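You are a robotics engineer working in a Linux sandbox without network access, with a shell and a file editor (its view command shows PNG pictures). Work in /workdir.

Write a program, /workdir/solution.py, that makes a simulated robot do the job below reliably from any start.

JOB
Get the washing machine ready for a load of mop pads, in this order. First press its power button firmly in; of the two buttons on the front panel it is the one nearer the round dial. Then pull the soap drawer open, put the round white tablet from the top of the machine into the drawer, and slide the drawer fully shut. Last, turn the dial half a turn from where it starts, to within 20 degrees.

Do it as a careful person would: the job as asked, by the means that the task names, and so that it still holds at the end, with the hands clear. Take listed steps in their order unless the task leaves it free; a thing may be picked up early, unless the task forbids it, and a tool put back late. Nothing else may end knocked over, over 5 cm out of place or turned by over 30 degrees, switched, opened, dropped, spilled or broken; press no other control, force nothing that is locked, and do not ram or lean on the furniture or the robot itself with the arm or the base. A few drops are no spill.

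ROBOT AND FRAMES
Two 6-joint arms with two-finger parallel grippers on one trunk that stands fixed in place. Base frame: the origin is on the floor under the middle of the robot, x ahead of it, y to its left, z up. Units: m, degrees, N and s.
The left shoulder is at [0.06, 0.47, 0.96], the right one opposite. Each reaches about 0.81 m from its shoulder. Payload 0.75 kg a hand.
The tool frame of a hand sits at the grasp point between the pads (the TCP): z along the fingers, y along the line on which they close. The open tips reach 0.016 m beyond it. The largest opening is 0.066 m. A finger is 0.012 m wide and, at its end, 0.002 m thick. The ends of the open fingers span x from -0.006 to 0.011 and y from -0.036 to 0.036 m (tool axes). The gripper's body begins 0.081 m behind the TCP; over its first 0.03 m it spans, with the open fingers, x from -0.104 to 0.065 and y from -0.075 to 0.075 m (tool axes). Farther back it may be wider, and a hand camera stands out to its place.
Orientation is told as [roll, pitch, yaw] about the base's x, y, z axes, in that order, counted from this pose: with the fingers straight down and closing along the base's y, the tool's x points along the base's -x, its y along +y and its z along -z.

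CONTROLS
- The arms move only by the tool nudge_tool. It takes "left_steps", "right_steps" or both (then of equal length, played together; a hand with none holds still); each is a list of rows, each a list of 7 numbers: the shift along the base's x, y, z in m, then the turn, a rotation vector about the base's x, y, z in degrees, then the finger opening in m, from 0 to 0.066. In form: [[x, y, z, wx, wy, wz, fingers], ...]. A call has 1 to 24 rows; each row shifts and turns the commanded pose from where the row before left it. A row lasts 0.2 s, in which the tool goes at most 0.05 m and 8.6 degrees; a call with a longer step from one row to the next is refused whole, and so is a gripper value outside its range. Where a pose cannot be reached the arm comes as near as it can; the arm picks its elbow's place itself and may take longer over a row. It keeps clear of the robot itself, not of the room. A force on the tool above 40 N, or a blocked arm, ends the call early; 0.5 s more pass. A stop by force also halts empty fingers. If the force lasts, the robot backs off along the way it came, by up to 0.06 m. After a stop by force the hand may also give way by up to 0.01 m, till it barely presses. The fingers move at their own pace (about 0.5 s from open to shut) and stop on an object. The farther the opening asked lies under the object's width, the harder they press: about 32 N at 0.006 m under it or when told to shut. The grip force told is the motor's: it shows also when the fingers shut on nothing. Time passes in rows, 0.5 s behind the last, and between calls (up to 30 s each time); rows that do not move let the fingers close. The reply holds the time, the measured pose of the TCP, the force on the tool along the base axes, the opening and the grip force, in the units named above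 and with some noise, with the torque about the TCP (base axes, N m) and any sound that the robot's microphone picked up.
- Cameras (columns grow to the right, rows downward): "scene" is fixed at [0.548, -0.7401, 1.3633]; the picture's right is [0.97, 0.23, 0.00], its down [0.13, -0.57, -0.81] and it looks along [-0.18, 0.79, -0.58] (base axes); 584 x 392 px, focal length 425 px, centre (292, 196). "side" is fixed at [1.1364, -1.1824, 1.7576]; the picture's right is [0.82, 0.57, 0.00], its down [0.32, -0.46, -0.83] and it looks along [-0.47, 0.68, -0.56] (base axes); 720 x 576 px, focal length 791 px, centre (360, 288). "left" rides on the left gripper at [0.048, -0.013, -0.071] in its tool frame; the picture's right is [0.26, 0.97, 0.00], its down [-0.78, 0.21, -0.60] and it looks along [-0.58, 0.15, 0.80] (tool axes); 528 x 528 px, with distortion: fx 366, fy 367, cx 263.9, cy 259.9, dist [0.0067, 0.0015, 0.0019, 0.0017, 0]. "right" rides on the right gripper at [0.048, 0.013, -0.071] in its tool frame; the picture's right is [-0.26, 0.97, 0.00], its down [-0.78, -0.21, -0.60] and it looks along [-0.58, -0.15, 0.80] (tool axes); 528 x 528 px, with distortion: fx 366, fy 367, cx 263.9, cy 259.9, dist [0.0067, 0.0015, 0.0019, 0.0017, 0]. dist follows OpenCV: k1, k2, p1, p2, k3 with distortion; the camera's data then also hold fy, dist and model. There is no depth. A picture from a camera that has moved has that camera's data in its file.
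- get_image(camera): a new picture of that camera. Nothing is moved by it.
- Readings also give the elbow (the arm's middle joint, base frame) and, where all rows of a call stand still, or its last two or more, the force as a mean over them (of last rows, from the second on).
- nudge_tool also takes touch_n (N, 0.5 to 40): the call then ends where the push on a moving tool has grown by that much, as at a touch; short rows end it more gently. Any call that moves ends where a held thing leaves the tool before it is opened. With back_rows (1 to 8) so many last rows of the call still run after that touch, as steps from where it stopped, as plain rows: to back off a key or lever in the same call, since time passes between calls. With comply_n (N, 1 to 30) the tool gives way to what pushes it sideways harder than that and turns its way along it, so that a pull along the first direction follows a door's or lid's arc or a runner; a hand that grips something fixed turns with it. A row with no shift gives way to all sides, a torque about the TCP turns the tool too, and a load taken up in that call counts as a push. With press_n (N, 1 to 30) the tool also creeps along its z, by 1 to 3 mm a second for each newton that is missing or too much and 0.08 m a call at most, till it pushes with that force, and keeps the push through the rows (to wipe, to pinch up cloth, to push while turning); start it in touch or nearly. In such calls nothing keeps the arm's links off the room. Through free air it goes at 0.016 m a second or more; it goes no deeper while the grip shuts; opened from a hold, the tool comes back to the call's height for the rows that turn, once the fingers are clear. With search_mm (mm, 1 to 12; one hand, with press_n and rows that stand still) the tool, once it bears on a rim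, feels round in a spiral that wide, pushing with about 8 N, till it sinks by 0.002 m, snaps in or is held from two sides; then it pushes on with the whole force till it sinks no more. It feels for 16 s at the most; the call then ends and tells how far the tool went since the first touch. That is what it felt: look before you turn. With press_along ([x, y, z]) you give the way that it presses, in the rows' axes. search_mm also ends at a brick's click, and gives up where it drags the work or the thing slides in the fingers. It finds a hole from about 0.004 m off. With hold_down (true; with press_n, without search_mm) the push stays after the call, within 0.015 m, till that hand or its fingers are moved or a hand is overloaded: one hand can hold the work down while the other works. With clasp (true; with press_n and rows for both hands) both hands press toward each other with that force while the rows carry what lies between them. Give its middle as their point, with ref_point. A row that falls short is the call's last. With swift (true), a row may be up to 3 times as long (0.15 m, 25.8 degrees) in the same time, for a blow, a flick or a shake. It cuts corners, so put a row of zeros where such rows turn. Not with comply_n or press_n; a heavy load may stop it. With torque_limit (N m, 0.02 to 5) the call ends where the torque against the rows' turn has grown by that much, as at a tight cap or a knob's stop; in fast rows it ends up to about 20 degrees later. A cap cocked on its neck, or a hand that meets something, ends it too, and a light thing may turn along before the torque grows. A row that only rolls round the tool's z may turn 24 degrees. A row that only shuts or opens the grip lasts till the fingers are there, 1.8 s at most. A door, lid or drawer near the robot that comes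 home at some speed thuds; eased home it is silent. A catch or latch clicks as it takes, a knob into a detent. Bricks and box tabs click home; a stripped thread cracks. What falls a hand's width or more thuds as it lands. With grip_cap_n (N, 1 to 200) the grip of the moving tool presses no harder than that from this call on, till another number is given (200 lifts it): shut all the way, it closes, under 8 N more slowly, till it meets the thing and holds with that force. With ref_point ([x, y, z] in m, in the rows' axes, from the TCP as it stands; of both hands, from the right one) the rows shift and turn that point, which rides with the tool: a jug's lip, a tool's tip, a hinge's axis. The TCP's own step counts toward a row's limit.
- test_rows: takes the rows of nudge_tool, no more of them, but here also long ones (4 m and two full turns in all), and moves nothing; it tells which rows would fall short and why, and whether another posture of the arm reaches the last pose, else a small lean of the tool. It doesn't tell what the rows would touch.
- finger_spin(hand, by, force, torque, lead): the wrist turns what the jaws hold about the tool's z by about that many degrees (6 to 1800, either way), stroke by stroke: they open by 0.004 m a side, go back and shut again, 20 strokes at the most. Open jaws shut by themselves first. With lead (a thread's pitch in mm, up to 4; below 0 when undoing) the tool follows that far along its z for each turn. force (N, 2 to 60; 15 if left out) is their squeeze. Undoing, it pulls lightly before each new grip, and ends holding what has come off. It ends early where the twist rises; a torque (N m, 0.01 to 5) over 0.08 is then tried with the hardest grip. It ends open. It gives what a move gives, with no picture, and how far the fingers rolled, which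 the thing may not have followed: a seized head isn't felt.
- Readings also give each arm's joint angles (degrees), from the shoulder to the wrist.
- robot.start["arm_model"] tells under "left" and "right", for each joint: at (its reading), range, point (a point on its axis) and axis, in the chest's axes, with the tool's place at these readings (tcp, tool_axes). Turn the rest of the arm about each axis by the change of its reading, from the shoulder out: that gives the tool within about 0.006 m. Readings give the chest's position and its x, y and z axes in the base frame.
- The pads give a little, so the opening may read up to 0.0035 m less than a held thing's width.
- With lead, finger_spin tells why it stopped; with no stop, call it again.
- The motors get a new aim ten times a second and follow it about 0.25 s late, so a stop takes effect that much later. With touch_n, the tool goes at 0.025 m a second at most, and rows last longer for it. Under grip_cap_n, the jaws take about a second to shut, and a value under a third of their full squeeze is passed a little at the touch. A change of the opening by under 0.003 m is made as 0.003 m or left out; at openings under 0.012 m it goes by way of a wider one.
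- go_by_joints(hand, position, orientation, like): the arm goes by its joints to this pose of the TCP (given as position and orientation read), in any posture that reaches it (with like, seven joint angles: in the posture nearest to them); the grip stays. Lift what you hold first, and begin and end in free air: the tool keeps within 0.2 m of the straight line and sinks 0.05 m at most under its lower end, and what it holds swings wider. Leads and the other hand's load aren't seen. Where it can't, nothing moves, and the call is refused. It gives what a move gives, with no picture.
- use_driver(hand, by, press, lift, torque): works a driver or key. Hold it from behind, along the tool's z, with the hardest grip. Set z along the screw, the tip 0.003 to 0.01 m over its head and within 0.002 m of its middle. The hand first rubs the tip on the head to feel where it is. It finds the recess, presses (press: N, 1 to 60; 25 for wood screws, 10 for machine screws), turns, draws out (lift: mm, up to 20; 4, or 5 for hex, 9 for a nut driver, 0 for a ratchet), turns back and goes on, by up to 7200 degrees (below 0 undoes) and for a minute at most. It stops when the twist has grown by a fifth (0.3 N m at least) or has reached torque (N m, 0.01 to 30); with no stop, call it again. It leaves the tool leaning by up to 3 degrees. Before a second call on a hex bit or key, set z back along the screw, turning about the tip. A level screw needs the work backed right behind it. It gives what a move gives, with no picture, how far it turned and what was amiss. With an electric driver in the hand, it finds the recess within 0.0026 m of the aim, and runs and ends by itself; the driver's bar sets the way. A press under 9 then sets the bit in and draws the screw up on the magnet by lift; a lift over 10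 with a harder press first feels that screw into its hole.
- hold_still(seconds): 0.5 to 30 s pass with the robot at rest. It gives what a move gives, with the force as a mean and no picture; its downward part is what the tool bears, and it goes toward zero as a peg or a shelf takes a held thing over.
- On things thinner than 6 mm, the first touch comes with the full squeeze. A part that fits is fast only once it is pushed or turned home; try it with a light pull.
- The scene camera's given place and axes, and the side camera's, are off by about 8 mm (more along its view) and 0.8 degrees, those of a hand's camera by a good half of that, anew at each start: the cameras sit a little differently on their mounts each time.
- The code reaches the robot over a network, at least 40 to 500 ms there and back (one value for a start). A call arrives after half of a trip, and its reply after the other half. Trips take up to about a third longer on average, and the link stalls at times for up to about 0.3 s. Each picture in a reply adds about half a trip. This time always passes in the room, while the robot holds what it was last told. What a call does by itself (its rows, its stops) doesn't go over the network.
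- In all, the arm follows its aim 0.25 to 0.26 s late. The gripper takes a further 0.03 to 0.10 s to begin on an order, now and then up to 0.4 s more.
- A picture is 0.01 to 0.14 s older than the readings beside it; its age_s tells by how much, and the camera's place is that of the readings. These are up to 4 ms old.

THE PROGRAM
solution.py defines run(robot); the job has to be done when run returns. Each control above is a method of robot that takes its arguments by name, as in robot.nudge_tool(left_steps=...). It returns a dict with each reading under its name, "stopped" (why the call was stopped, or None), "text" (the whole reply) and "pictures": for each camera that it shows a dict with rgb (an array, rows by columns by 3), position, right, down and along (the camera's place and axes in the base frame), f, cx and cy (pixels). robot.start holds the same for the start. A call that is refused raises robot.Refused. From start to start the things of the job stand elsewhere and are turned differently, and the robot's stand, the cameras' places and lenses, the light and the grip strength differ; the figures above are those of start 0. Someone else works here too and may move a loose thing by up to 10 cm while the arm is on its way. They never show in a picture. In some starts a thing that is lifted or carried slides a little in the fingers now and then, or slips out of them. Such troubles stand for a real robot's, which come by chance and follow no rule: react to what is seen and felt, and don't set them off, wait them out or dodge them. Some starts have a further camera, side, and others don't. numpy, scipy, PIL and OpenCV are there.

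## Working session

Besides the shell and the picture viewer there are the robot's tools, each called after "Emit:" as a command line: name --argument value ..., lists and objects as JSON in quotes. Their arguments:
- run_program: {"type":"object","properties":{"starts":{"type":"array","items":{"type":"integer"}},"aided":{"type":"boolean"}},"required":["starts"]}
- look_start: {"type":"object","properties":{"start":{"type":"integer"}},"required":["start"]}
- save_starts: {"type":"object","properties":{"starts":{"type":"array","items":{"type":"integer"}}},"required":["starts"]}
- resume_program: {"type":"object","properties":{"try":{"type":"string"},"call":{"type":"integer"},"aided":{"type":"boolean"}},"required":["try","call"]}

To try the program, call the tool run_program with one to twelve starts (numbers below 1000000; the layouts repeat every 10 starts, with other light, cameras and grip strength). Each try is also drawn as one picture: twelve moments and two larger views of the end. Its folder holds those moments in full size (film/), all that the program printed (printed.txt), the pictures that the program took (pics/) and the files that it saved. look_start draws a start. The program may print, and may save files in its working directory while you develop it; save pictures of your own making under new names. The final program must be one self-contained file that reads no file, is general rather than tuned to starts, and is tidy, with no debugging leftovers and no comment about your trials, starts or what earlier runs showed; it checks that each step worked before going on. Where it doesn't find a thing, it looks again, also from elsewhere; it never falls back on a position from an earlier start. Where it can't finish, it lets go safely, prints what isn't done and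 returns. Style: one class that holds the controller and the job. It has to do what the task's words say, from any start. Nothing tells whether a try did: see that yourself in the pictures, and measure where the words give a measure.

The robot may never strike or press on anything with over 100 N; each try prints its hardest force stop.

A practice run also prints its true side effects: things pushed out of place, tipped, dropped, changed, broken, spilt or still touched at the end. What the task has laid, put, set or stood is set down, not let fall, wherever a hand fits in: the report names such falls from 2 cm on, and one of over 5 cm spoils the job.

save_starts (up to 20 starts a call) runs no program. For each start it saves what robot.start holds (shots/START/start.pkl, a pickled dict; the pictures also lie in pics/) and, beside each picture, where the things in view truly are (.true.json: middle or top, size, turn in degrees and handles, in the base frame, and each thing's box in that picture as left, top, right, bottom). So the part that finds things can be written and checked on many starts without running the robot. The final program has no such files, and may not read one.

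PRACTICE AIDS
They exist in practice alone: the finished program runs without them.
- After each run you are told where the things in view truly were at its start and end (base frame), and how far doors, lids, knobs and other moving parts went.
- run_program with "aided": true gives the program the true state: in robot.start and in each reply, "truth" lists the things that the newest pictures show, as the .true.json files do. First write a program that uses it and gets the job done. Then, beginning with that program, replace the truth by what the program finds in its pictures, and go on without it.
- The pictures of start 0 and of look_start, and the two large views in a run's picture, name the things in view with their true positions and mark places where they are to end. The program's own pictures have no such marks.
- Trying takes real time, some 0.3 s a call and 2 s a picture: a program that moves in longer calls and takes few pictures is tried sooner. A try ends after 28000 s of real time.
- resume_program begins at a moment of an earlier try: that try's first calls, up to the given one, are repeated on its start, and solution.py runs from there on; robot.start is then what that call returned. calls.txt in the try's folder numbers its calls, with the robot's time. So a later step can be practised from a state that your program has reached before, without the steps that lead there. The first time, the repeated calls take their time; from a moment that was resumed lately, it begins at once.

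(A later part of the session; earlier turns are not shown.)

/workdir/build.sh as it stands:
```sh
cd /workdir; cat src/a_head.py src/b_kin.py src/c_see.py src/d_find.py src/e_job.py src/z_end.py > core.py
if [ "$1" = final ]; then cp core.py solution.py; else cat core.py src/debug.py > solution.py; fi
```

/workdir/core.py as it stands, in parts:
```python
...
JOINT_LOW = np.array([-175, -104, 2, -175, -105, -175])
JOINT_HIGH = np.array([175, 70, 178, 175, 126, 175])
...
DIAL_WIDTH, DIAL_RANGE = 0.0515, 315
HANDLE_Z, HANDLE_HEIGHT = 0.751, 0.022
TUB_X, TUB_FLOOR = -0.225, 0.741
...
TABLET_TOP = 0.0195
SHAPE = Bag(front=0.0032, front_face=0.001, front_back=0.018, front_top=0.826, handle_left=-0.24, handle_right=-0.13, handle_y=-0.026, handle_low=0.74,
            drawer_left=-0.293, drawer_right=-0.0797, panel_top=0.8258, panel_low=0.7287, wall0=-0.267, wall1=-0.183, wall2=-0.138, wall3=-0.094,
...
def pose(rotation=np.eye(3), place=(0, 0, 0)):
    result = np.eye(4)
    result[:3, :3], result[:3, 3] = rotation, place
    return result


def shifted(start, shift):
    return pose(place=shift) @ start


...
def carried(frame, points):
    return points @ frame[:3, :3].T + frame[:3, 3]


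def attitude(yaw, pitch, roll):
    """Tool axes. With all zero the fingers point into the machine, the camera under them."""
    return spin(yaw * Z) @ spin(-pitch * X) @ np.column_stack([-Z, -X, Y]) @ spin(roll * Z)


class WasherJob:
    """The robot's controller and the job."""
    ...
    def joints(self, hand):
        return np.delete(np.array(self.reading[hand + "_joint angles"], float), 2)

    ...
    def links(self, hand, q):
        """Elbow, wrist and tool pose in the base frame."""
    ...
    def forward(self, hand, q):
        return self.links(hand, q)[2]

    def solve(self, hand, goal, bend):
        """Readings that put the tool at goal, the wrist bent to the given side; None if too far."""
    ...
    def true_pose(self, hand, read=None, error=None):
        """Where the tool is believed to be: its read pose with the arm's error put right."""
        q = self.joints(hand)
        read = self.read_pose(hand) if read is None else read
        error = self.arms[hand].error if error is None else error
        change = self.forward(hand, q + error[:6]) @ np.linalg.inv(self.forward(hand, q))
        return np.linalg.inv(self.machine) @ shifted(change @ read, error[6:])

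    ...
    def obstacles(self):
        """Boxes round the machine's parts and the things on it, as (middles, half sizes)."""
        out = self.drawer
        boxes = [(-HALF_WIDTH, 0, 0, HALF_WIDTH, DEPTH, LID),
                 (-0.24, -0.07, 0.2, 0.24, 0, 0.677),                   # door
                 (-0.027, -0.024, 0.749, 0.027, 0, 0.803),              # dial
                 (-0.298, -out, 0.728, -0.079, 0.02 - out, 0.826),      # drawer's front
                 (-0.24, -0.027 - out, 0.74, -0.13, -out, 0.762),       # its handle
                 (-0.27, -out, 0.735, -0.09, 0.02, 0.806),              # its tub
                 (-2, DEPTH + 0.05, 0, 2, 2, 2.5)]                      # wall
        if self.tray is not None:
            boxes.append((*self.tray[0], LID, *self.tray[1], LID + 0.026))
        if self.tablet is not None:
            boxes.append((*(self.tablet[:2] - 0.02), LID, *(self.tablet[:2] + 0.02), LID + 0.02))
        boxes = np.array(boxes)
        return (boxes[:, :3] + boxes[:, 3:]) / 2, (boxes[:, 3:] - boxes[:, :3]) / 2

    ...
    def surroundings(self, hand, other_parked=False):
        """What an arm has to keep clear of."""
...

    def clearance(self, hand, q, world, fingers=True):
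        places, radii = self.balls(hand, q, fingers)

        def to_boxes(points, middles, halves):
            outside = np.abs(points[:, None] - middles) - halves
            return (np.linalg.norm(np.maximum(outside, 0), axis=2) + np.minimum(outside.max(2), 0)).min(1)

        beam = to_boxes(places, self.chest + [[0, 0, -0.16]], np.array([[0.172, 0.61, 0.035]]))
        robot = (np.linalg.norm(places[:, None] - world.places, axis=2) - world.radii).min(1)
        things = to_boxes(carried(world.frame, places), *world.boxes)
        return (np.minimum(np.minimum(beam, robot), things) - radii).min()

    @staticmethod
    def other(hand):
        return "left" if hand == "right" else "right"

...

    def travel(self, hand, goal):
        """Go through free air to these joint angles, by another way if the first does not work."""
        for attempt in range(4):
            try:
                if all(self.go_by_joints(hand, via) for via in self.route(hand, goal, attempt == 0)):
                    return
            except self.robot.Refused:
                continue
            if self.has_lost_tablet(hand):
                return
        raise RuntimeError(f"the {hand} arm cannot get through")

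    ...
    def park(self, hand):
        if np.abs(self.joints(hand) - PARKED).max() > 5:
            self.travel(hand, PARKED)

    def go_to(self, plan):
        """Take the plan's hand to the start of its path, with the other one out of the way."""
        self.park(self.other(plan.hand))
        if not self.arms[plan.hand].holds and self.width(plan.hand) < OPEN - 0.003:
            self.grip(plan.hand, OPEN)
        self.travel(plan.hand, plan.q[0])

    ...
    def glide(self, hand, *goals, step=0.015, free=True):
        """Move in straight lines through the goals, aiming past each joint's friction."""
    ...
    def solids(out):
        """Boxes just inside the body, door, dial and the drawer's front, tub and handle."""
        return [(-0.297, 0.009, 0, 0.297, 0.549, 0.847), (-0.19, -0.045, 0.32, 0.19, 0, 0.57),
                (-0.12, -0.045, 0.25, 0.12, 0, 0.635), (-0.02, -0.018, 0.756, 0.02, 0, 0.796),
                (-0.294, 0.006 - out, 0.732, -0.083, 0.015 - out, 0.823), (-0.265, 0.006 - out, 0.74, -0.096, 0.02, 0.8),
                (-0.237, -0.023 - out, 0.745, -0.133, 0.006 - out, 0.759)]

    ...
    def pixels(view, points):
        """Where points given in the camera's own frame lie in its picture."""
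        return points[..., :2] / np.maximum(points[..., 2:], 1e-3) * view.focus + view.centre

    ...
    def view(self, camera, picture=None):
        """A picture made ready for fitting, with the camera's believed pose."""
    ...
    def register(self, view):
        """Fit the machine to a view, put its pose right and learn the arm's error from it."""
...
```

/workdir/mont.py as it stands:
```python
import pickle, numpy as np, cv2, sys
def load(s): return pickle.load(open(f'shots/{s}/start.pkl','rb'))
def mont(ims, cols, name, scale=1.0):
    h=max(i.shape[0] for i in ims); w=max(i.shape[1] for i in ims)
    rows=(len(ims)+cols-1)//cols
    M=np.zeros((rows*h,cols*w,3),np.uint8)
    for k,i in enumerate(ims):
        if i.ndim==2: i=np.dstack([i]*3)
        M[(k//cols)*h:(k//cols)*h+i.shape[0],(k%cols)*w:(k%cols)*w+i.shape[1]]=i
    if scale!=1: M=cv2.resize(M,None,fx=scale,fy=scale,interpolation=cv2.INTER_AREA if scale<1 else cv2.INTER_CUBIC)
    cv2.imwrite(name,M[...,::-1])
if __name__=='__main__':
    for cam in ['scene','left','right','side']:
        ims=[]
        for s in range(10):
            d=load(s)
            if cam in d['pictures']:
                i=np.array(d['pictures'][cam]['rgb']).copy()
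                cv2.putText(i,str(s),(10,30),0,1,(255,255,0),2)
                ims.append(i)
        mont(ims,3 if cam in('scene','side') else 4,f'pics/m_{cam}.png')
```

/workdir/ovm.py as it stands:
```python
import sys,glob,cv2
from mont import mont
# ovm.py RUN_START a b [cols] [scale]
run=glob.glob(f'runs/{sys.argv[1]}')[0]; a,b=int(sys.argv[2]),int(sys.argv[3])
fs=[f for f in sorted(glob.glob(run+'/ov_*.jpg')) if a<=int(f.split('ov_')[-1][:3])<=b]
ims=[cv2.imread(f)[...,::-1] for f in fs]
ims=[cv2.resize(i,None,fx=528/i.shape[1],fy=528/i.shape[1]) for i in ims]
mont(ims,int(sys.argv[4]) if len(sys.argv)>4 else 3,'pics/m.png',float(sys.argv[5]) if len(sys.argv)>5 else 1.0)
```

Emit:
run_program --starts '[0]' --aided true

```text
start 0: the program ran to its end; ended at 72 s after 43 calls; force stops 0; side effects: none; picture: runs/009_start0/film.png
truly, at the start (base frame, m): washing machine power button middle [0.681, -0.238, 0.76], slid to -0.0 (shut 0.0, open 0.002); washing machine soap drawer middle [0.503, 0.058, 0.77], slid to 0.0 (shut 0.0, open 0.2); laundry tablet middle [0.506, 0.107, 0.86], turned 102.0 degrees; washing machine program dial middle [0.566, -0.134, 0.776], turned to -0.0 degrees (shut 0.0, open 315.0); tablet tray middle [0.668, 0.039, 0.862], turned -135.0 degrees
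truly, at the end (base frame, m): washing machine power button middle [0.681, -0.238, 0.76], slid to -0.0 (shut 0.0, open 0.002); washing machine soap drawer middle [0.371, -0.074, 0.77], slid to 0.187 (shut 0.0, open 0.2); laundry tablet middle [0.506, 0.107, 0.86], turned 102.0 degrees; washing machine soap drawer inside top [0.356, -0.027, 0.741], turned -45.0 degrees; washing machine program dial middle [0.566, -0.134, 0.776], turned to -0.0 degrees (shut 0.0, open 315.0); washing machine door middle [0.577, -0.133, 0.442], turned to 0.0 degrees (shut 0.0, open 130.0); tablet tray middle [0.668, 0.039, 0.862], turned -135.0 degrees
truly, parts that move: washing machine power button slides from 0 (shut) to 2 (open) mm: -0 at the start, -0 to 2 on the way, -0 at the end; washing machine soap drawer slides from 0 (shut) to 200 (open) mm: 0 at the start, 0 to 187.5 on the way, 187 at the end; washing machine program dial turns from 0 (shut) to 315 (open) degrees: -0 at the start, -0 to -0 on the way, -0 at the end; washing machine start button slides from 0 (shut) to 2 (open) mm: -0 at the start, -0 to -0 on the way, -0 at the end; washing machine door turns from 0 (shut) to 130 (open) degrees: 0 at the start, 0 to 0 on the way, 0 at the end
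Done: find the machine.
Done: press the power button.
Stopped because no free way for the right arm. Not done: open the soap drawer, put the tablet into the drawer, shut the drawer, turn the dial half a turn.
Traceback (most recent call last):
  File "solution.py", line 1469, in run
    job.run()
    ~~~~~~~^^
  File "solution.py", line 1333, in run
    self.hands_clear()
    ~~~~~~~~~~~~~~~~^^
  File "solution.py", line 1376, in g
    try: r = f(self, *a, **k)
             ~^^^^^^^^^^^^^^^
  File "solution.py", line 1320, in hands_clear
    self.park(hand)
    ~~~~~~~~~^^^^^^
  File "solution.py", line 338, in park
    self.travel(hand, PARKED)
    ~~~~~~~~~~~^^^^^^^^^^^^^^
  File "solution.py", line 325, in travel
    if all(self.go_by_joints(hand, via) for via in self.route(hand, goal, attempt == 0)):
                                                   ~~~~~~~~~~^^^^^^^^^^^^^^^^^^^^^^^^^^
  File "solution.py", line 294, in route
    raise RuntimeError(f"no free way for the {hand} arm")
RuntimeError: no free way for the right arm

calls 43 views 9 clock 72 cpu 14
```

```bash
cd /workdir && cat runs/009_start0/log.txt; python3 ovm.py 009_start0 0 20 3 0.9
```

```text
find_machine() t=0
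  find_mount(right, dict) -> True 
  find_mount(left, dict) -> True 
     truth 0 tablet [506. 107. 860.] 0 [-0.0, 0.0, -0.0]
     truth 1 tablet [506. 107. 860.] 0 [-0.0, 0.0, -0.0]
     truth 2 tablet [506. 107. 860.] 0 [-0.0, 0.0, -0.0]
     truth 3 tablet [506. 107. 860.] 0 [-0.0, 0.0, -0.0]
  survey_lid((view0,view1,view2,view3)) t=0
    register(view0) -> True share 0.90 len 1922 ch [-0.2  0.3 -0.3] [-2.9  1.6 -5.7]
    register(view1) -> True share 0.88 len 1790 ch [-0.9 -0.3  0.5] [ 0.2 -2.7  3.2] err [ 0.1 -0.1 -0.2 -0.4  1.1 -0.5] [0. 0. 1.]
    register(view2) -> True share 0.72 len 663 ch [-0.2 -0.1 -0.3] [-0.2 -3.5  0.5] err [ 0.2 -0.  -0.   0.2 -0.1 -0. ] [-1. -1.  0.]
    register(view3) -> True share 0.78 len 1327 ch [0.3 0.6 0.2] [ 3.3  0.1 -0.5]
    spot_tablet((view0,view1,view2,view3), [-0.3   0.    0.85], [0.3   0.552 0.85 ]) -> [-0.214  0.114  0.86 ] (np.float32(1.9768622), np.float32(0.9085592))
press_power() t=0
  plan_power() -> plan(right b1 ease1.00 worth0.83 [[155.  -20.2 765.3] y-0 p12 r0] q[  10.   63.   80.  133.   48. -152.]) 
  close_in(plan(right b1 ease1.00 worth0.83 [[155.  -20.2 765.3] y-0 p12 r0] q[  10.   63.   80.  133.   48. -152.])) t=0
    go_to(plan(right b1 ease1.00 worth0.83 [[155.  -20.2 765.3] y-0 p12 r0] q[  10.   63.   80.  133.   48. -152.])) t=0
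      go_by_joints(left, [  0. -15.  95.   0.  90.   0.]) -> True at [[-559.4  277.1 1113.4] y-47 p81 r-2] F[8.6 7.8 8.5] w0.0659   #2
      go_by_joints(right, [   0.745   47.695  106.823  128.945   59.343 -159.166]) -> True at [[ 152.6 -127.   806.3] y1 p12 r0] F[2.2 3.  3.8] w0.0659   #5
       truth 4 tablet [-211.  118.  860.] 0 [-0.0, 0.0, -0.0]
    register(view4) -> True share 0.88 len 1833 ch [ 0.   0.4 -0.1] [-1.6  0.2 -3.6] err [ 0.1  0.2 -0.2 -0.2  1.3 -0.3] [-0.  1. -1.]
    glide(right, [[155.  -69.1 775.7] y-0 p12 r0]) -> True at [[155.6 -69.6 775.4] y0 p12 r-0] F[ -6.3 -10.5   8.9] w0.0659   #7
       truth 5 tablet [-211.  118.  860.] 0 [-0.0, 0.0, -0.0]
    register(view5) -> True share 0.87 len 1997 ch [ 0.   0.  -0.5] [-0.8  0.7  0.3] err [ 0.1  0.1 -0.1  0.2  1.2 -0.4] [-1.  3. -1.]
  = view5 
  grip(right, 0) -> 0.0000 at [[155.9 -68.2 775.5] y-0 p12 r-0] F[ -7.1 -10.3   8.4] w0.0000   #9
  press(right, [[155.  -20.2 765.3] y-0 p12 r0], 16, 0.0140) t=24
    glide(right, [[155.  -32.2 765.3] y-0 p12 r0]) -> True at [[154.4 -34.  764. ] y-0 p12 r-0] F[ -7.5 -12.6   9.1] w0.0000   #10
    glide(right, [[155.  -32.2 765.3] y-0 p12 r0]) -> True at [[156.1 -31.6 764.6] y-0 p12 r-0] F[ -8.6 -11.8   8.9] w0.0000   #11
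    glide(right, [[155.  -28.2 765.3] y-0 p12 r0]) -> True at [[154.3 -27.  765.8] y0 p12 r0] F[ -8.5 -12.7   9.3] w0.0000   #12
    glide(right, [[155.  -26.2 765.3] y-0 p12 r0]) -> True at [[155.9 -25.7 765.9] y-0 p12 r0] F[-3.5 -5.7  5.8] w0.0000   #13
    glide(right, [[155.  -24.7 765.3] y-0 p12 r0]) -> True at [[156.1 -25.6 765. ] y-0 p12 r0] F[ -7.5 -12.4   8.4] w0.0000   #14
    glide(right, [[155.  -23.2 765.3] y-0 p12 r0]) -> True at [[155.4 -23.3 766.5] y0 p12 r-0] F[ -8.5 -13.1   9.2] w0.0000   #15
    glide(right, [[155.  -21.7 765.3] y-0 p12 r0]) -> True at [[154.2 -21.2 766.1] y-0 p12 r-0] F[ -6.6 -12.9   9.4] w0.0000   #16
    glide(right, [[155.  -20.2 765.3] y-0 p12 r0]) -> True at [[155.6 -19.7 765.3] y0 p12 r-0] F[ -9.5 -13.7   8.9] w0.0000   #17
    glide(right, [[155.  -18.7 765.3] y-0 p12 r0]) -> True at [[156.6 -19.2 765.4] y-0 p12 r-0] F[ -7.7 -14.4   9.7] w0.0000   #18
    glide(right, [[155.  -17.2 765.3] y-0 p12 r0]) -> True at [[156.2 -17.6 765.3] y-0 p12 r0] F[ -8.9 -14.4  10.7] w0.0000  click #19
    glide(right, [[155.  -15.7 765.3] y-0 p12 r0]) -> True at [[156.2 -17.  765.2] y0 p12 r0] F[-11.3 -19.6  11.4] w0.0000   #20
    glide(right, [[155.  -14.2 765.3] y-0 p12 r0]) -> True at [[156.6 -16.7 764.9] y0 p12 r-0] F[-13.7 -29.4  15. ] w0.0000   #21
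  = True 
  glide(right, [[155.  -40.2 765.3] y-0 p12 r0], [[155.  -69.1 775.7] y-0 p12 r0]) -> True at [[154.4 -69.  775.4] y0 p12 r0] F[  7.3  11.3 -13. ] w0.0000   #22
  grip(right, 0.0660) -> 0.0659 at [[154.7 -69.4 776. ] y0 p12 r0] F[-0.8 -1.2  0.1] w0.0659   #23
  glide(right, [[ 155.  -127.8  808.2] y-0 p12 r0]) -> True at [[ 156.1 -126.2  808.4] y0 p12 r-0] F[  6.3   9.9 -10.8] w0.0659   #24
     truth 6 tablet [-211.  118.  860.] 0 [-0.0, 0.0, -0.0]
  register(view6) -> True share 0.88 len 1853 ch [ 0.2 -0.   0.1] [-0.1 -0.  -1.5] err [ 0.   0.2 -0.2  0.2  1.4 -0.5] [-1.  3. -2.]
  display_is_lit(view6) -> True (2730, array([ 26., 238., 249.]))
open_drawer() t=43
  pull_drawer() t=43
    plan_pull() -> plan(right b1 ease0.99 worth0.76 [[-147.   -19.7  751. ] y21 p-0 r90] q[ 38.  64.  95. 151.  71. -80.]) 
    close_in(plan(right b1 ease0.99 worth0.76 [[-147.   -19.7  751. ] y21 p-0 r90] q[ 38.  64.  95. 151.  71. -80.])) t=43
      go_to(plan(right b1 ease0.99 worth0.76 [[-147.   -19.7  751. ] y21 p-0 r90] q[ 38.  64.  95. 151.  71. -80.])) t=43
        go_by_joints(right, [ 31.05   55.478 116.499 144.694  82.004 -84.918]) -> True at [[-113.3 -103.3  778. ] y21 p1 r90] F[2.3 5.3 3.6] w0.0659   #26
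         truth 7 tablet [-211.  118.  860.] 0 [-0.0, 0.0, -0.0]
      register(view7) -> True share 0.97 len 3103 ch [-0.4  0.  -0. ] [-1.6 -2.8  1.3] err [ 0.4  0.2  0.2  0.6  1.3 -0.6] [-2.  1.  0.]
      glide(right, [[-130.9  -61.7  751. ] y21 p-0 r90]) -> True at [[-130.   -60.8  752.9] y21 p0 r90] F[ -0.4 -10.9   9.5] w0.0659   #28
      glide(right, [[-130.9  -61.7  751. ] y21 p-0 r90]) -> True at [[-130.8  -60.4  751.4] y21 p0 r90] F[-0.2 -6.9 10.2] w0.0659   #29
         truth 8 tablet [-211.  118.  860.] 0 [-0.0, 0.0, -0.0]
      register(view8) -> True share 0.85 len 2205 ch [ 0.1 -0.   0.1] [-0.3 -0.6 -0.1] err [ 0.4  0.3  0.1  0.5  1.5 -0.6] [-2.  1.  0.]
    = view8 
    grip(right, 0.0480) -> 0.0481 at [[-131.7  -61.1  751.1] y21 p-1 r90] F[ 0.  -7.2  9.4] w0.0481   #31
    glide(right, [[-147.   -27.7  751. ] y21 p-0 r90]) -> True at [[-148.2  -27.2  750.5] y21 p-0 r90] F[  0.2 -11.3  10.1] w0.0481   #32
    glide(right, [[-147.   -19.7  751. ] y21 p-0 r90]) -> True at [[-147.   -19.7  750.2] y21 p0 r90] F[ -1.  -11.    9.1] w0.0481   #33
    grip(right, 0) -> 0.0221 at [[-147.3  -18.9  755.8] y21 p-1 r90] F[  2.  -19.7  13.8] w0.0221   #34
    glide(right, [[-147.3  -53.9  755.8] y21 p-1 r90]) -> True at [[-146.7  -53.5  755.7] y21 p-1 r90] F[ -0.4  11.1 -14.8] w0.0218   #35
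    glide(right, [[-146.7  -88.5  755.7] y21 p-1 r90]) -> True at [[-146.4  -86.6  755.8] y21 p-1 r90] F[ -1.2  10.5 -14.6] w0.0218   #36
    glide(right, [[-146.4 -121.6  755.8] y21 p-1 r90]) -> True at [[-146.1 -120.4  756. ] y20 p-1 r90] F[ -0.4   8.7 -16.7] w0.0218   #37
    glide(right, [[-146.1 -155.4  756. ] y20 p-1 r90]) -> True at [[-145.8 -153.4  755.9] y20 p-1 r89] F[-1.7  9.5  1.3] w0.0218   #38
    glide(right, [[-145.8 -188.4  755.9] y20 p-1 r89]) -> True at [[-145.5 -185.9  755.9] y20 p-1 r89] F[-0.7  9.3  0.6] w0.0218   #39
    glide(right, [[-145.5 -208.9  755.9] y20 p-1 r89]) -> True at [[-145.2 -206.7  756.2] y20 p-1 r89] F[-0.7  9.9 -1.7] w0.0218   #40
    grip(right, 0.0480) -> 0.0479 at [[-145.3 -206.8  756.3] y20 p-1 r89] F[-1.1 -0.6  4. ] w0.0479   #41
    glide(right, [[-135.6 -233.   755.7] y20 p-1 r89]) -> True at [[-135.3 -230.3  757.4] y20 p-2 r89] F[1.3 8.1 2.4] w0.0479   #42
  check_drawer((right,left)) t=70
    look_at((right,left), [-0.19  -0.104  0.8  ], the drawer) t=70
      go_to(plan(right b1 ease1.00 worth0.78 [[-190.  -185.4  932.4] y-0 p75 r0] q[ 55.   8. 106.  -4.  50.  13.])) t=70
        grip(right, 0.0660) -> 0.0657 at [[-135.1 -230.3  758.1] y20 p-2 r89] F[2.4 1.1 1.6] w0.0657   #43
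hands_clear() t=72
```

View /workdir/pics/m.png

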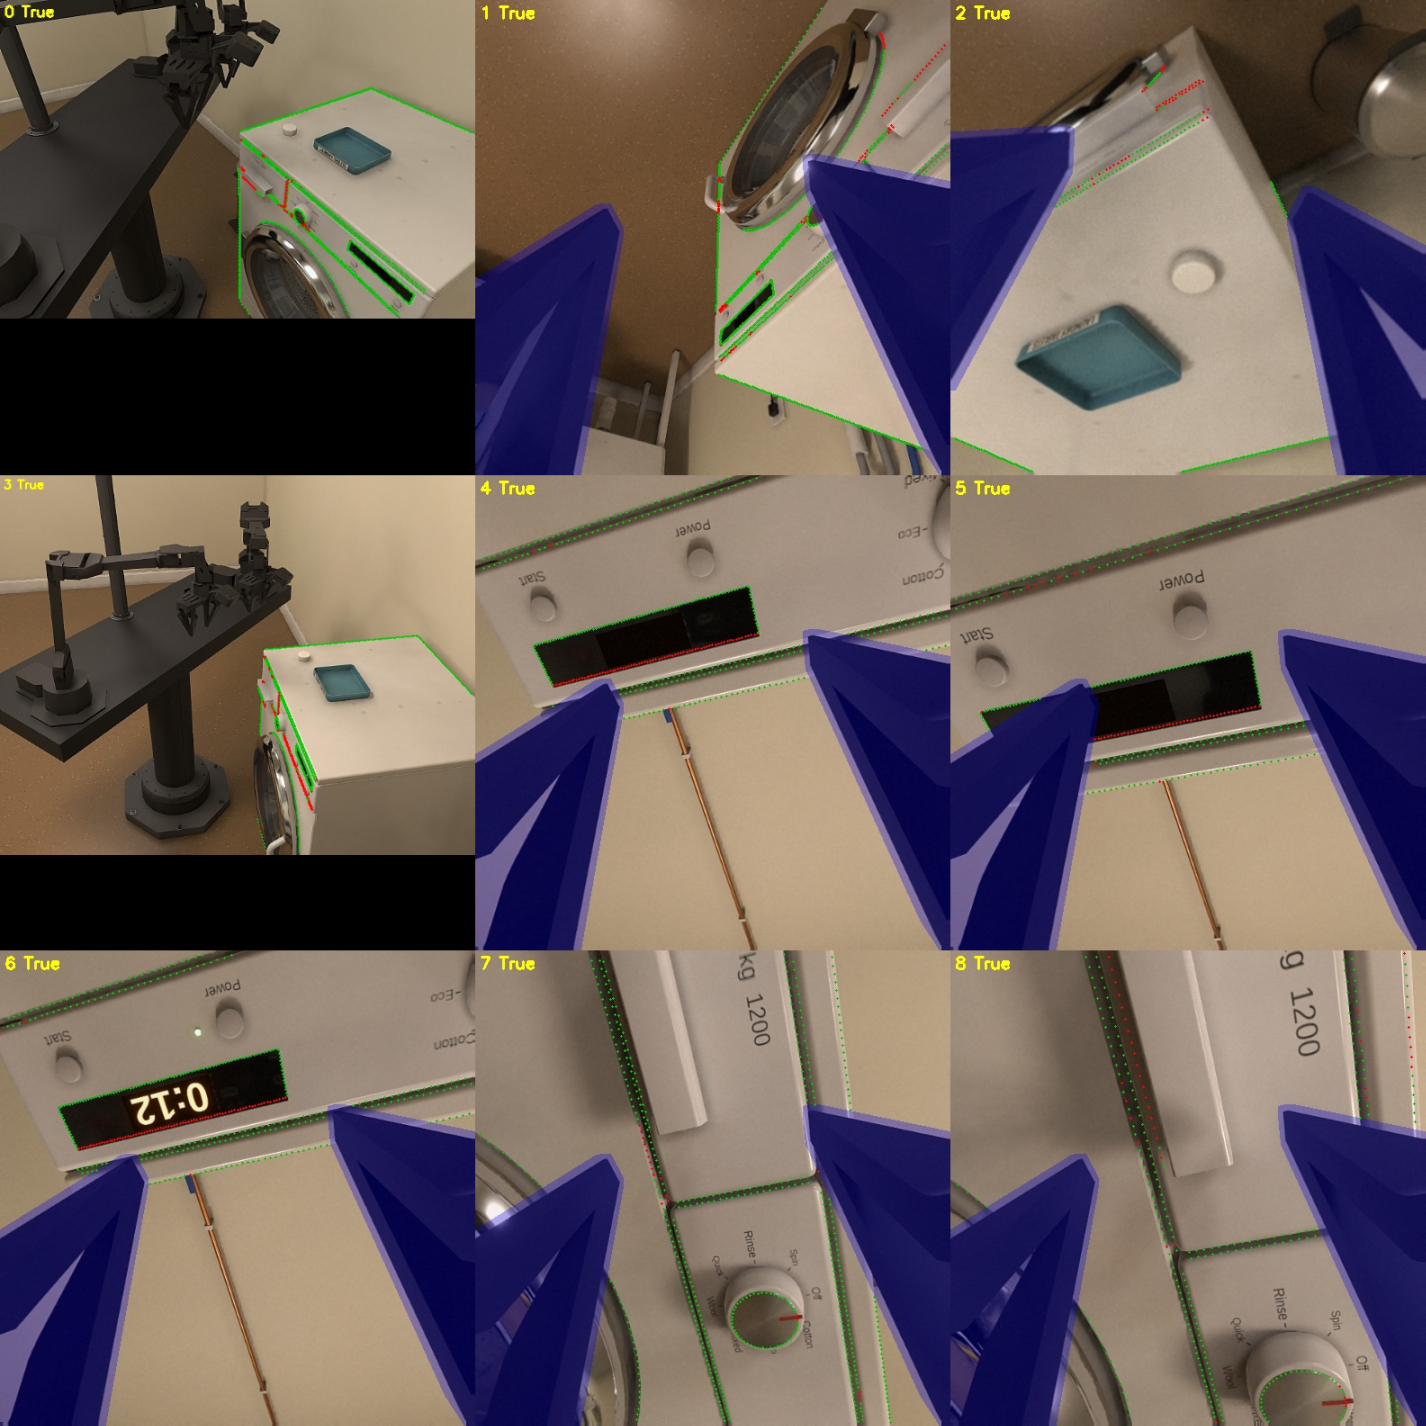

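```bash
cd /workdir && cat > sn.py <<'EOF'
import pickle,glob,cv2,copy,numpy as np
from types import SimpleNamespace as Bag
np.set_printoptions(precision=3,suppress=True,linewidth=200)
_C={}
def snaps(run):
    if run not in _C: _C[run]=pickle.load(open(f'runs/{run}/snap.pkl','rb'))
    return _C[run]
def at(S,run,n,view=True):
    """job as it stood when picture n was taken, and that view"""
    sn=snaps(run)[n]; rd=dict(sn['reading']); rd['pictures']={s['camera']:None for s in snaps(run)[:4]}
    j=S.WasherJob(Bag(start=rd)); vars(j).update(copy.deepcopy(sn['state']))
    if not view: return j
    p=dict(sn['picture']); p['rgb']=cv2.imdecode(np.frombuffer(p['rgb'],np.uint8),1)
    v=j.view(sn['camera'],p); v.n=n; v.truth=sn['truth']
    return j,v
EOF
cat > t1.py <<'EOF'
import core as S,time
from sn import *
j=at(S,'009_start0',8,False); j.drawer=0.188
g=S.pose(S.attitude(20,-2,89),[-0.1351,-0.2303,0.758])
q=j.solve('right',g,1); print(q)
w=j.surroundings('right')
t=time.time()
for _ in range(100): c=j.clearance('right',q,w)
print(c,(time.time()-t)/100)
for dz in np.arange(0,0.2,0.02):
    q2=j.solve('right',S.shifted(g,dz*S.Z),1); print(dz,q2,j.clearance('right',q2,w),j.clearance('right',q2,w,False), j.links('right',q2)[1])
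EOF
python3 t1.py
```

```text
[  28.809   64.779  134.763  141.6    106.67  -102.513]
0.0087294867892297 0.00016310691833496094
0.0 [  28.809   64.779  134.763  141.6    106.67  -102.513] 0.0087294867892297 0.020128878941050983 [ 0.232 -0.375  0.751]
0.02 [  28.809   60.448  137.808  141.848  105.653 -101.688] -0.0013460577585528233 0.018397898910374112 [ 0.232 -0.375  0.771]
0.04 [  28.809   55.909  140.654  142.149  104.309 -100.616] -0.00044245570286895273 0.018397898910374057 [ 0.232 -0.375  0.791]
0.06 [ 28.809  51.139 143.285 142.491 102.603 -99.28 ] 0.016997358212108748 0.01839789891037389 [ 0.232 -0.375  0.811]
0.08 [ 28.809  46.121 145.678 142.85  100.5   -97.668] 0.018397898910373946 0.018397898910373946 [ 0.232 -0.375  0.831]
0.1 [ 28.809  40.847 147.808 143.199  97.971 -95.77 ] 0.020601814020671586 0.020601814020671586 [ 0.232 -0.375  0.851]
0.12 [ 28.809  35.325 149.647 143.498  94.994 -93.58 ] 0.028865361981323202 0.028865361981323202 [ 0.232 -0.376  0.872]
0.14 [ 28.809  29.58  151.165 143.698  91.567 -91.096] 0.0414215377543987 0.0414215377543987 [ 0.232 -0.376  0.892]
0.16 [ 28.809  23.664 152.331 143.746  87.71  -88.324] 0.05657581448580482 0.05657581448580482 [ 0.232 -0.376  0.912]
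0.18 [ 28.809  17.656 153.12  143.583  83.474 -85.268] 0.07327168872643813 0.07327168872643813 [ 0.232 -0.376  0.932]
```

View /workdir/runs/009_start0/film.png

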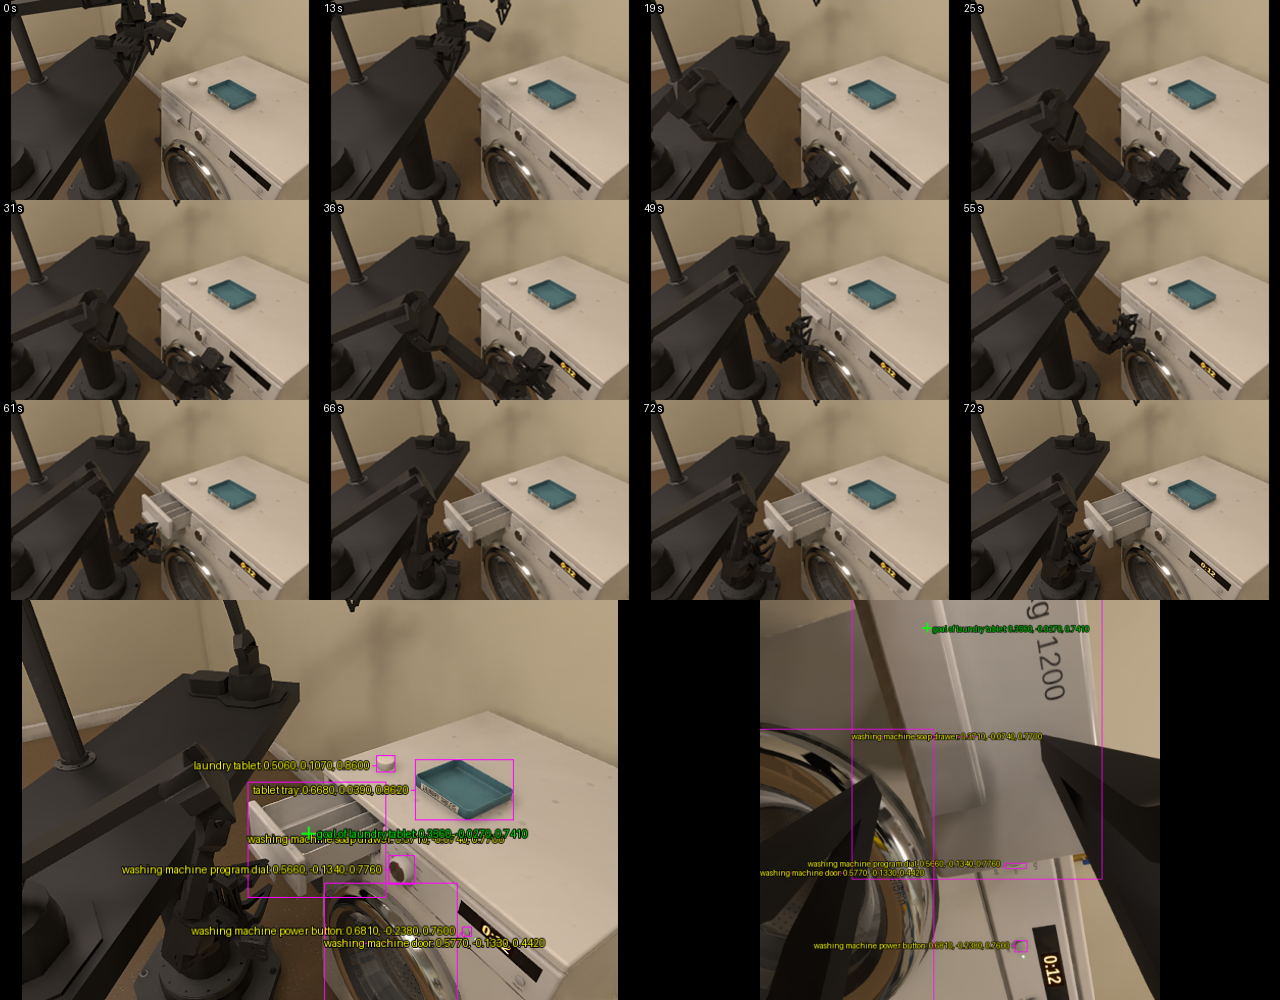

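```bash
cd /workdir && python3 - <<'EOF'
import re
p='src/b_kin.py'; s=open(p).read()
s=s.replace('''    def clearance(self, hand, q, world, fingers=True):
        places, radii''','''    def gaps(self, hand, q, world, fingers=True):
        """How far each of an arm's balls is from the nearest obstacle."""
        places, radii''')
s=s.replace('''        return (np.minimum(np.minimum(beam, robot), things) - radii).min()
''','''        return np.minimum(np.minimum(beam, robot), things) - radii

    def clearance(self, hand, q, world, fingers=True):
        return self.gaps(hand, q, world, fingers).min()
''')
s=s.replace('''    def travel(self, hand, goal):
        """Go through free air to these joint angles, by another way if the first does not work."""
        for attempt in range(4):
            try:
''','''    def withdraw(self, hand):
        """Slide out of a tight place, step by step toward where there is more room."""
        world, bend, path = self.surroundings(hand), np.sign(self.joints(hand)[4]), [self.true_pose(hand)]
        steps = [0.012 * np.array(way) / np.linalg.norm(way) for way in product((-1, 0, 1), repeat=3) if any(way)]

        def crowding(tool):
            q = self.solve(hand, tool, bend)
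            if q is None or (q < JOINT_LOW + 1).any() or (q > JOINT_HIGH - 1).any():
                return np.inf
            return np.exp(-self.gaps(hand, q, world) / 0.008).sum()

        while len(path) < 20 and crowding(path[-1]) > 0.03:
            best = min((shifted(path[-1], step) for step in steps), key=crowding)
            if crowding(best) >= crowding(path[-1]):
                break
            path.append(best)
        if len(path) > 1:
            self.glide(hand, *path[1:])

    def travel(self, hand, goal):
        """Go through free air to these joint angles, by another way if the first does not work."""
        for attempt in range(4):
            self.withdraw(hand)
            try:
''')
s=s.replace('''        self.park(self.other(plan.hand))
        if not self.arms''','''        self.park(self.other(plan.hand))
        self.withdraw(plan.hand)
        if not self.arms''')
open(p,'w').write(s)
EOF
sh build.sh
cat > t1.py <<'EOF'
import core as S,time
from sn import *
from mont import mont
j=at(S,'009_start0',8,False); j.drawer=0.188
g=S.pose(S.attitude(20,-2,89),[-0.1351,-0.2303,0.758])
q=j.solve('right',g,1); j.arms['right'].opening=0.048
T=j.forward('right',q); j.reading['right_joint angles']=np.insert(q,2,0); j.read_pose=lambda h:T
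j.glide=lambda h,*p:[print(x[:3,3],j.clearance(h,j.solve(h,x,1),j.surroundings(h))) for x in p]
j.withdraw('right')
ims=[]
for n in (7,8):
    j,v=at(S,'009_start0',n); j.register(v); im=cv2.resize(v.rgb[:300,100:400],None,fx=2.5,fy=2.5,interpolation=cv2.INTER_CUBIC)
    for x in (-0.13,):
      for y in (0.003,-0.012,-0.026):
        for z in (0.74,0.751,0.762):
            a=(j.pixels(v,S.carried(np.linalg.inv(v.pose),np.array([x,y,z])))-[100,0]+0.5)*2.5
            cv2.circle(im,tuple(a.round().astype(int).tolist()),2,(255,0,0),-1)
    ims.append(im); print(v.pose[:3,3])
mont(ims,2,'pics/m.png')
EOF
python3 t1.py
```

```text
[-0.128 -0.237  0.751] 0.011063899384923602
[-0.121 -0.244  0.744] 0.015777185705571167
[-0.109 -0.244  0.744] 0.019845567393548293
[-0.097 -0.244  0.744] 0.02779322906395732
[-0.085 -0.244  0.744] 0.03759207428133908
[-0.139 -0.197  0.795]
[-0.156 -0.152  0.767]
```

View /workdir/pics/m.png

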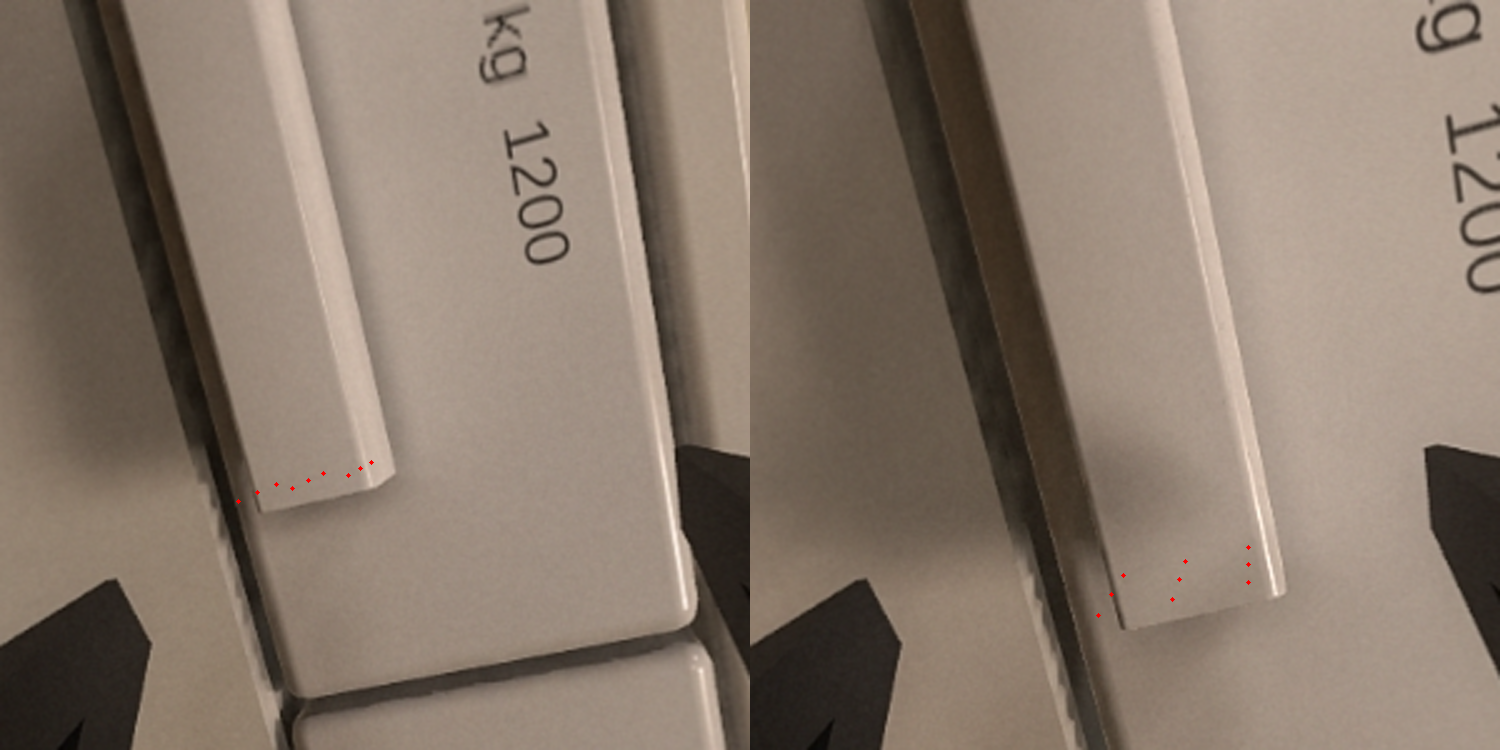

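```bash
cd /workdir && sed -i 's/HANDLE_Z, HANDLE_HEIGHT = 0.751, 0.022/HANDLE_Z, HANDLE_HEIGHT = 0.755, 0.023/; s/handle_left=-0.24, handle_right=-0.13, handle_y=-0.026, handle_low=0.74,/handle_left=-0.243, handle_right=-0.129, handle_y=-0.025, handle_low=0.7435,/' src/a_head.py && sed -i 's/(-0.24, -0.027 - out, 0.74, -0.13, -out, 0.762), /(-0.245, -0.026 - out, 0.743, -0.127, -out, 0.767), /' src/b_kin.py && sed -i 's/(-0.237, -0.023 - out, 0.745, -0.133, 0.006 - out, 0.759)/(-0.241, -0.022 - out, 0.748, -0.131, 0.006 - out, 0.763)/' src/c_see.py && sh build.sh && grep -n "0.743" core.py | cut -c1-150
```

```text
52:SHAPE = Bag(front=0.0032, front_face=0.001, front_back=0.018, front_top=0.826, handle_left=-0.243, handle_right=-0.129, handle_y=-0.025, handle_low
188:                 (-0.245, -0.026 - out, 0.743, -0.127, -out, 0.767),       # its handle
```

Emit:
run_program --starts '[0,2,7,8]' --aided true

```text
start 0: the program ran to its end; ended at 206 s after 128 calls; force stops 1, the hardest at 40 N; side effects: none; picture: runs/010_start0/film.png
truly, at the start (base frame, m): washing machine power button middle [0.681, -0.238, 0.76], slid to -0.0 (shut 0.0, open 0.002); washing machine soap drawer middle [0.503, 0.058, 0.77], slid to 0.0 (shut 0.0, open 0.2); laundry tablet middle [0.506, 0.107, 0.86], turned 102.0 degrees; washing machine program dial middle [0.566, -0.134, 0.776], turned to -0.0 degrees (shut 0.0, open 315.0); tablet tray middle [0.668, 0.039, 0.862], turned -135.0 degrees
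truly, at the end (base frame, m): washing machine power button middle [0.681, -0.238, 0.76], slid to -0.0 (shut 0.0, open 0.002); washing machine soap drawer middle [0.503, 0.058, 0.77], slid to -0.0 (shut 0.0, open 0.2); laundry tablet middle [0.487, 0.095, 0.751], turned -49.0 degrees; washing machine program dial middle [0.566, -0.134, 0.776], turned to 179.6 degrees (shut 0.0, open 315.0)
truly, parts that move: washing machine power button slides from 0 (shut) to 2 (open) mm: -0 at the start, -0 to 2 on the way, -0 at the end; washing machine soap drawer slides from 0 (shut) to 200 (open) mm: 0 at the start, 0 to 186.3 on the way, -0 at the end; washing machine program dial turns from 0 (shut) to 315 (open) degrees: -0 at the start, -0 to 179.6 on the way, 179.6 at the end; washing machine start button slides from 0 (shut) to 2 (open) mm: -0 at the start, -0 to -0 on the way, -0 at the end; washing machine door turns from 0 (shut) to 130 (open) degrees: 0 at the start, 0 to 0 on the way, 0 at the end
Done: find the machine.
Done: press the power button.
Done: open the soap drawer.
Done: put the tablet into the drawer.
stopped stopped in row 2 (right hand): the force on the tool passed its limit at 40 N (the readings are from #101
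Done: shut the drawer.
Done: turn the dial half a turn.
calls 128 views 25 clock 206 cpu 21

start 2: the program ran to its end; ended at 98 s after 61 calls; force stops 1, the hardest at 40 N; side effects: none; picture: runs/010_start2/film.png
truly, at the start (base frame, m): washing machine power button middle [0.717, -0.202, 0.76], slid to -0.0 (shut 0.0, open 0.002); washing machine soap drawer middle [0.539, 0.094, 0.77], slid to 0.0 (shut 0.0, open 0.2); laundry tablet middle [0.668, -0.115, 0.86], turned 176.0 degrees; washing machine program dial middle [0.602, -0.098, 0.776], turned to -0.0 degrees (shut 0.0, open 315.0)
truly, at the end (base frame, m): washing machine soap drawer middle [0.406, -0.039, 0.77], slid to 0.1876 (shut 0.0, open 0.2); laundry tablet middle [0.668, -0.115, 0.86], turned 176.0 degrees; washing machine program dial middle [0.602, -0.098, 0.776], turned to -0.0 degrees (shut 0.0, open 315.0)
truly, parts that move: washing machine power button slides from 0 (shut) to 2 (open) mm: -0 at the start, -0 to 2 on the way, -0 at the end; washing machine soap drawer slides from 0 (shut) to 200 (open) mm: 0 at the start, 0 to 187.6 on the way, 187.6 at the end; washing machine program dial turns from 0 (shut) to 315 (open) degrees: -0 at the start, -0 to -0 on the way, -0 at the end; washing machine start button slides from 0 (shut) to 2 (open) mm: -0 at the start, -0 to -0 on the way, -0 at the end; washing machine door turns from 0 (shut) to 130 (open) degrees: 0 at the start, 0 to 0 on the way, 0 at the end
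Done: find the machine.
stopped stopped in row 2 (right hand): the force on the tool passed its limit at 40 N (the readings are from #20
Done: press the power button.
Done: open the soap drawer.
Stopped because no arm can reach the tablet. Not done: put the tablet into the drawer, shut the drawer, turn the dial half a turn.
calls 61 views 19 clock 98 cpu 17

start 7: the program ran to its end; ended at 144 s after 119 calls; force stops 0; side effects: none; picture: runs/010_start7/film.png
truly, at the start (base frame, m): washing machine power button middle [0.681, -0.238, 0.76], slid to -0.0 (shut 0.0, open 0.002); washing machine soap drawer middle [0.503, 0.058, 0.77], slid to 0.0 (shut 0.0, open 0.2); laundry tablet middle [0.441, 0.105, 0.86], turned 170.0 degrees; washing machine program dial middle [0.566, -0.134, 0.776], turned to -0.0 degrees (shut 0.0, open 315.0); tablet tray middle [0.681, 0.026, 0.862], turned -135.0 degrees
truly, at the end (base frame, m): washing machine soap drawer middle [0.37, -0.075, 0.77], slid to 0.1881 (shut 0.0, open 0.2); laundry tablet middle [0.441, 0.105, 0.86], turned 170.0 degrees; washing machine soap drawer inside top [0.355, -0.027, 0.741], turned -45.0 degrees; washing machine program dial middle [0.566, -0.134, 0.776], turned to -0.0 degrees (shut 0.0, open 315.0)
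truly, parts that move: washing machine power button slides from 0 (shut) to 2 (open) mm: -0 at the start, -0 to 2 on the way, -0 at the end; washing machine soap drawer slides from 0 (shut) to 200 (open) mm: 0 at the start, 0 to 188.1 on the way, 188.1 at the end; washing machine program dial turns from 0 (shut) to 315 (open) degrees: -0 at the start, -0 to -0 on the way, -0 at the end; washing machine start button slides from 0 (shut) to 2 (open) mm: -0 at the start, -0 to -0 on the way, -0 at the end; washing machine door turns from 0 (shut) to 130 (open) degrees: 0 at the start, 0 to 0 on the way, 0 at the end
Done: find the machine.
Done: press the power button.
Done: open the soap drawer.
Stopped because the tablet does not get into the drawer. Not done: put the tablet into the drawer, shut the drawer, turn the dial half a turn.
calls 119 views 46 clock 144 cpu 30

start 8: the program ran to its end; ended at 137 s after 105 calls; force stops 0; side effects: none; picture: runs/010_start8/film.png
truly, at the start (base frame, m): washing machine power button middle [0.664, -0.2, 0.76], slid to -0.0 (shut 0.0, open 0.002); washing machine soap drawer middle [0.747, 0.135, 0.77], slid to 0.0 (shut 0.0, open 0.2); laundry tablet middle [0.692, -0.215, 0.86], turned -149.0 degrees; washing machine program dial middle [0.656, -0.045, 0.776], turned to -0.0 degrees (shut 0.0, open 315.0)
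truly, at the end (base frame, m): washing machine power button middle [0.664, -0.2, 0.76], slid to -0.0 (shut 0.0, open 0.002); washing machine soap drawer middle [0.559, 0.135, 0.77], slid to 0.1883 (shut 0.0, open 0.2); laundry tablet middle [0.692, -0.215, 0.86], turned -149.0 degrees; washing machine soap drawer inside top [0.582, 0.179, 0.741], turned -90.0 degrees; washing machine program dial middle [0.656, -0.045, 0.776], turned to -0.0 degrees (shut 0.0, open 315.0)
truly, parts that move: washing machine power button slides from 0 (shut) to 2 (open) mm: -0 at the start, -0 to 2 on the way, -0 at the end; washing machine soap drawer slides from 0 (shut) to 200 (open) mm: 0 at the start, 0 to 188.3 on the way, 188.3 at the end; washing machine program dial turns from 0 (shut) to 315 (open) degrees: -0 at the start, -0 to -0 on the way, -0 at the end; washing machine start button slides from 0 (shut) to 2 (open) mm: -0 at the start, -0 to -0 on the way, -0 at the end; washing machine door turns from 0 (shut) to 130 (open) degrees: 0 at the start, 0 to 0 on the way, 0 at the end
Done: find the machine.
Done: press the power button.
Done: open the soap drawer.
Stopped because the tablet does not get into the drawer. Not done: put the tablet into the drawer, shut the drawer, turn the dial half a turn.
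calls 105 views 41 clock 137 cpu 28
```

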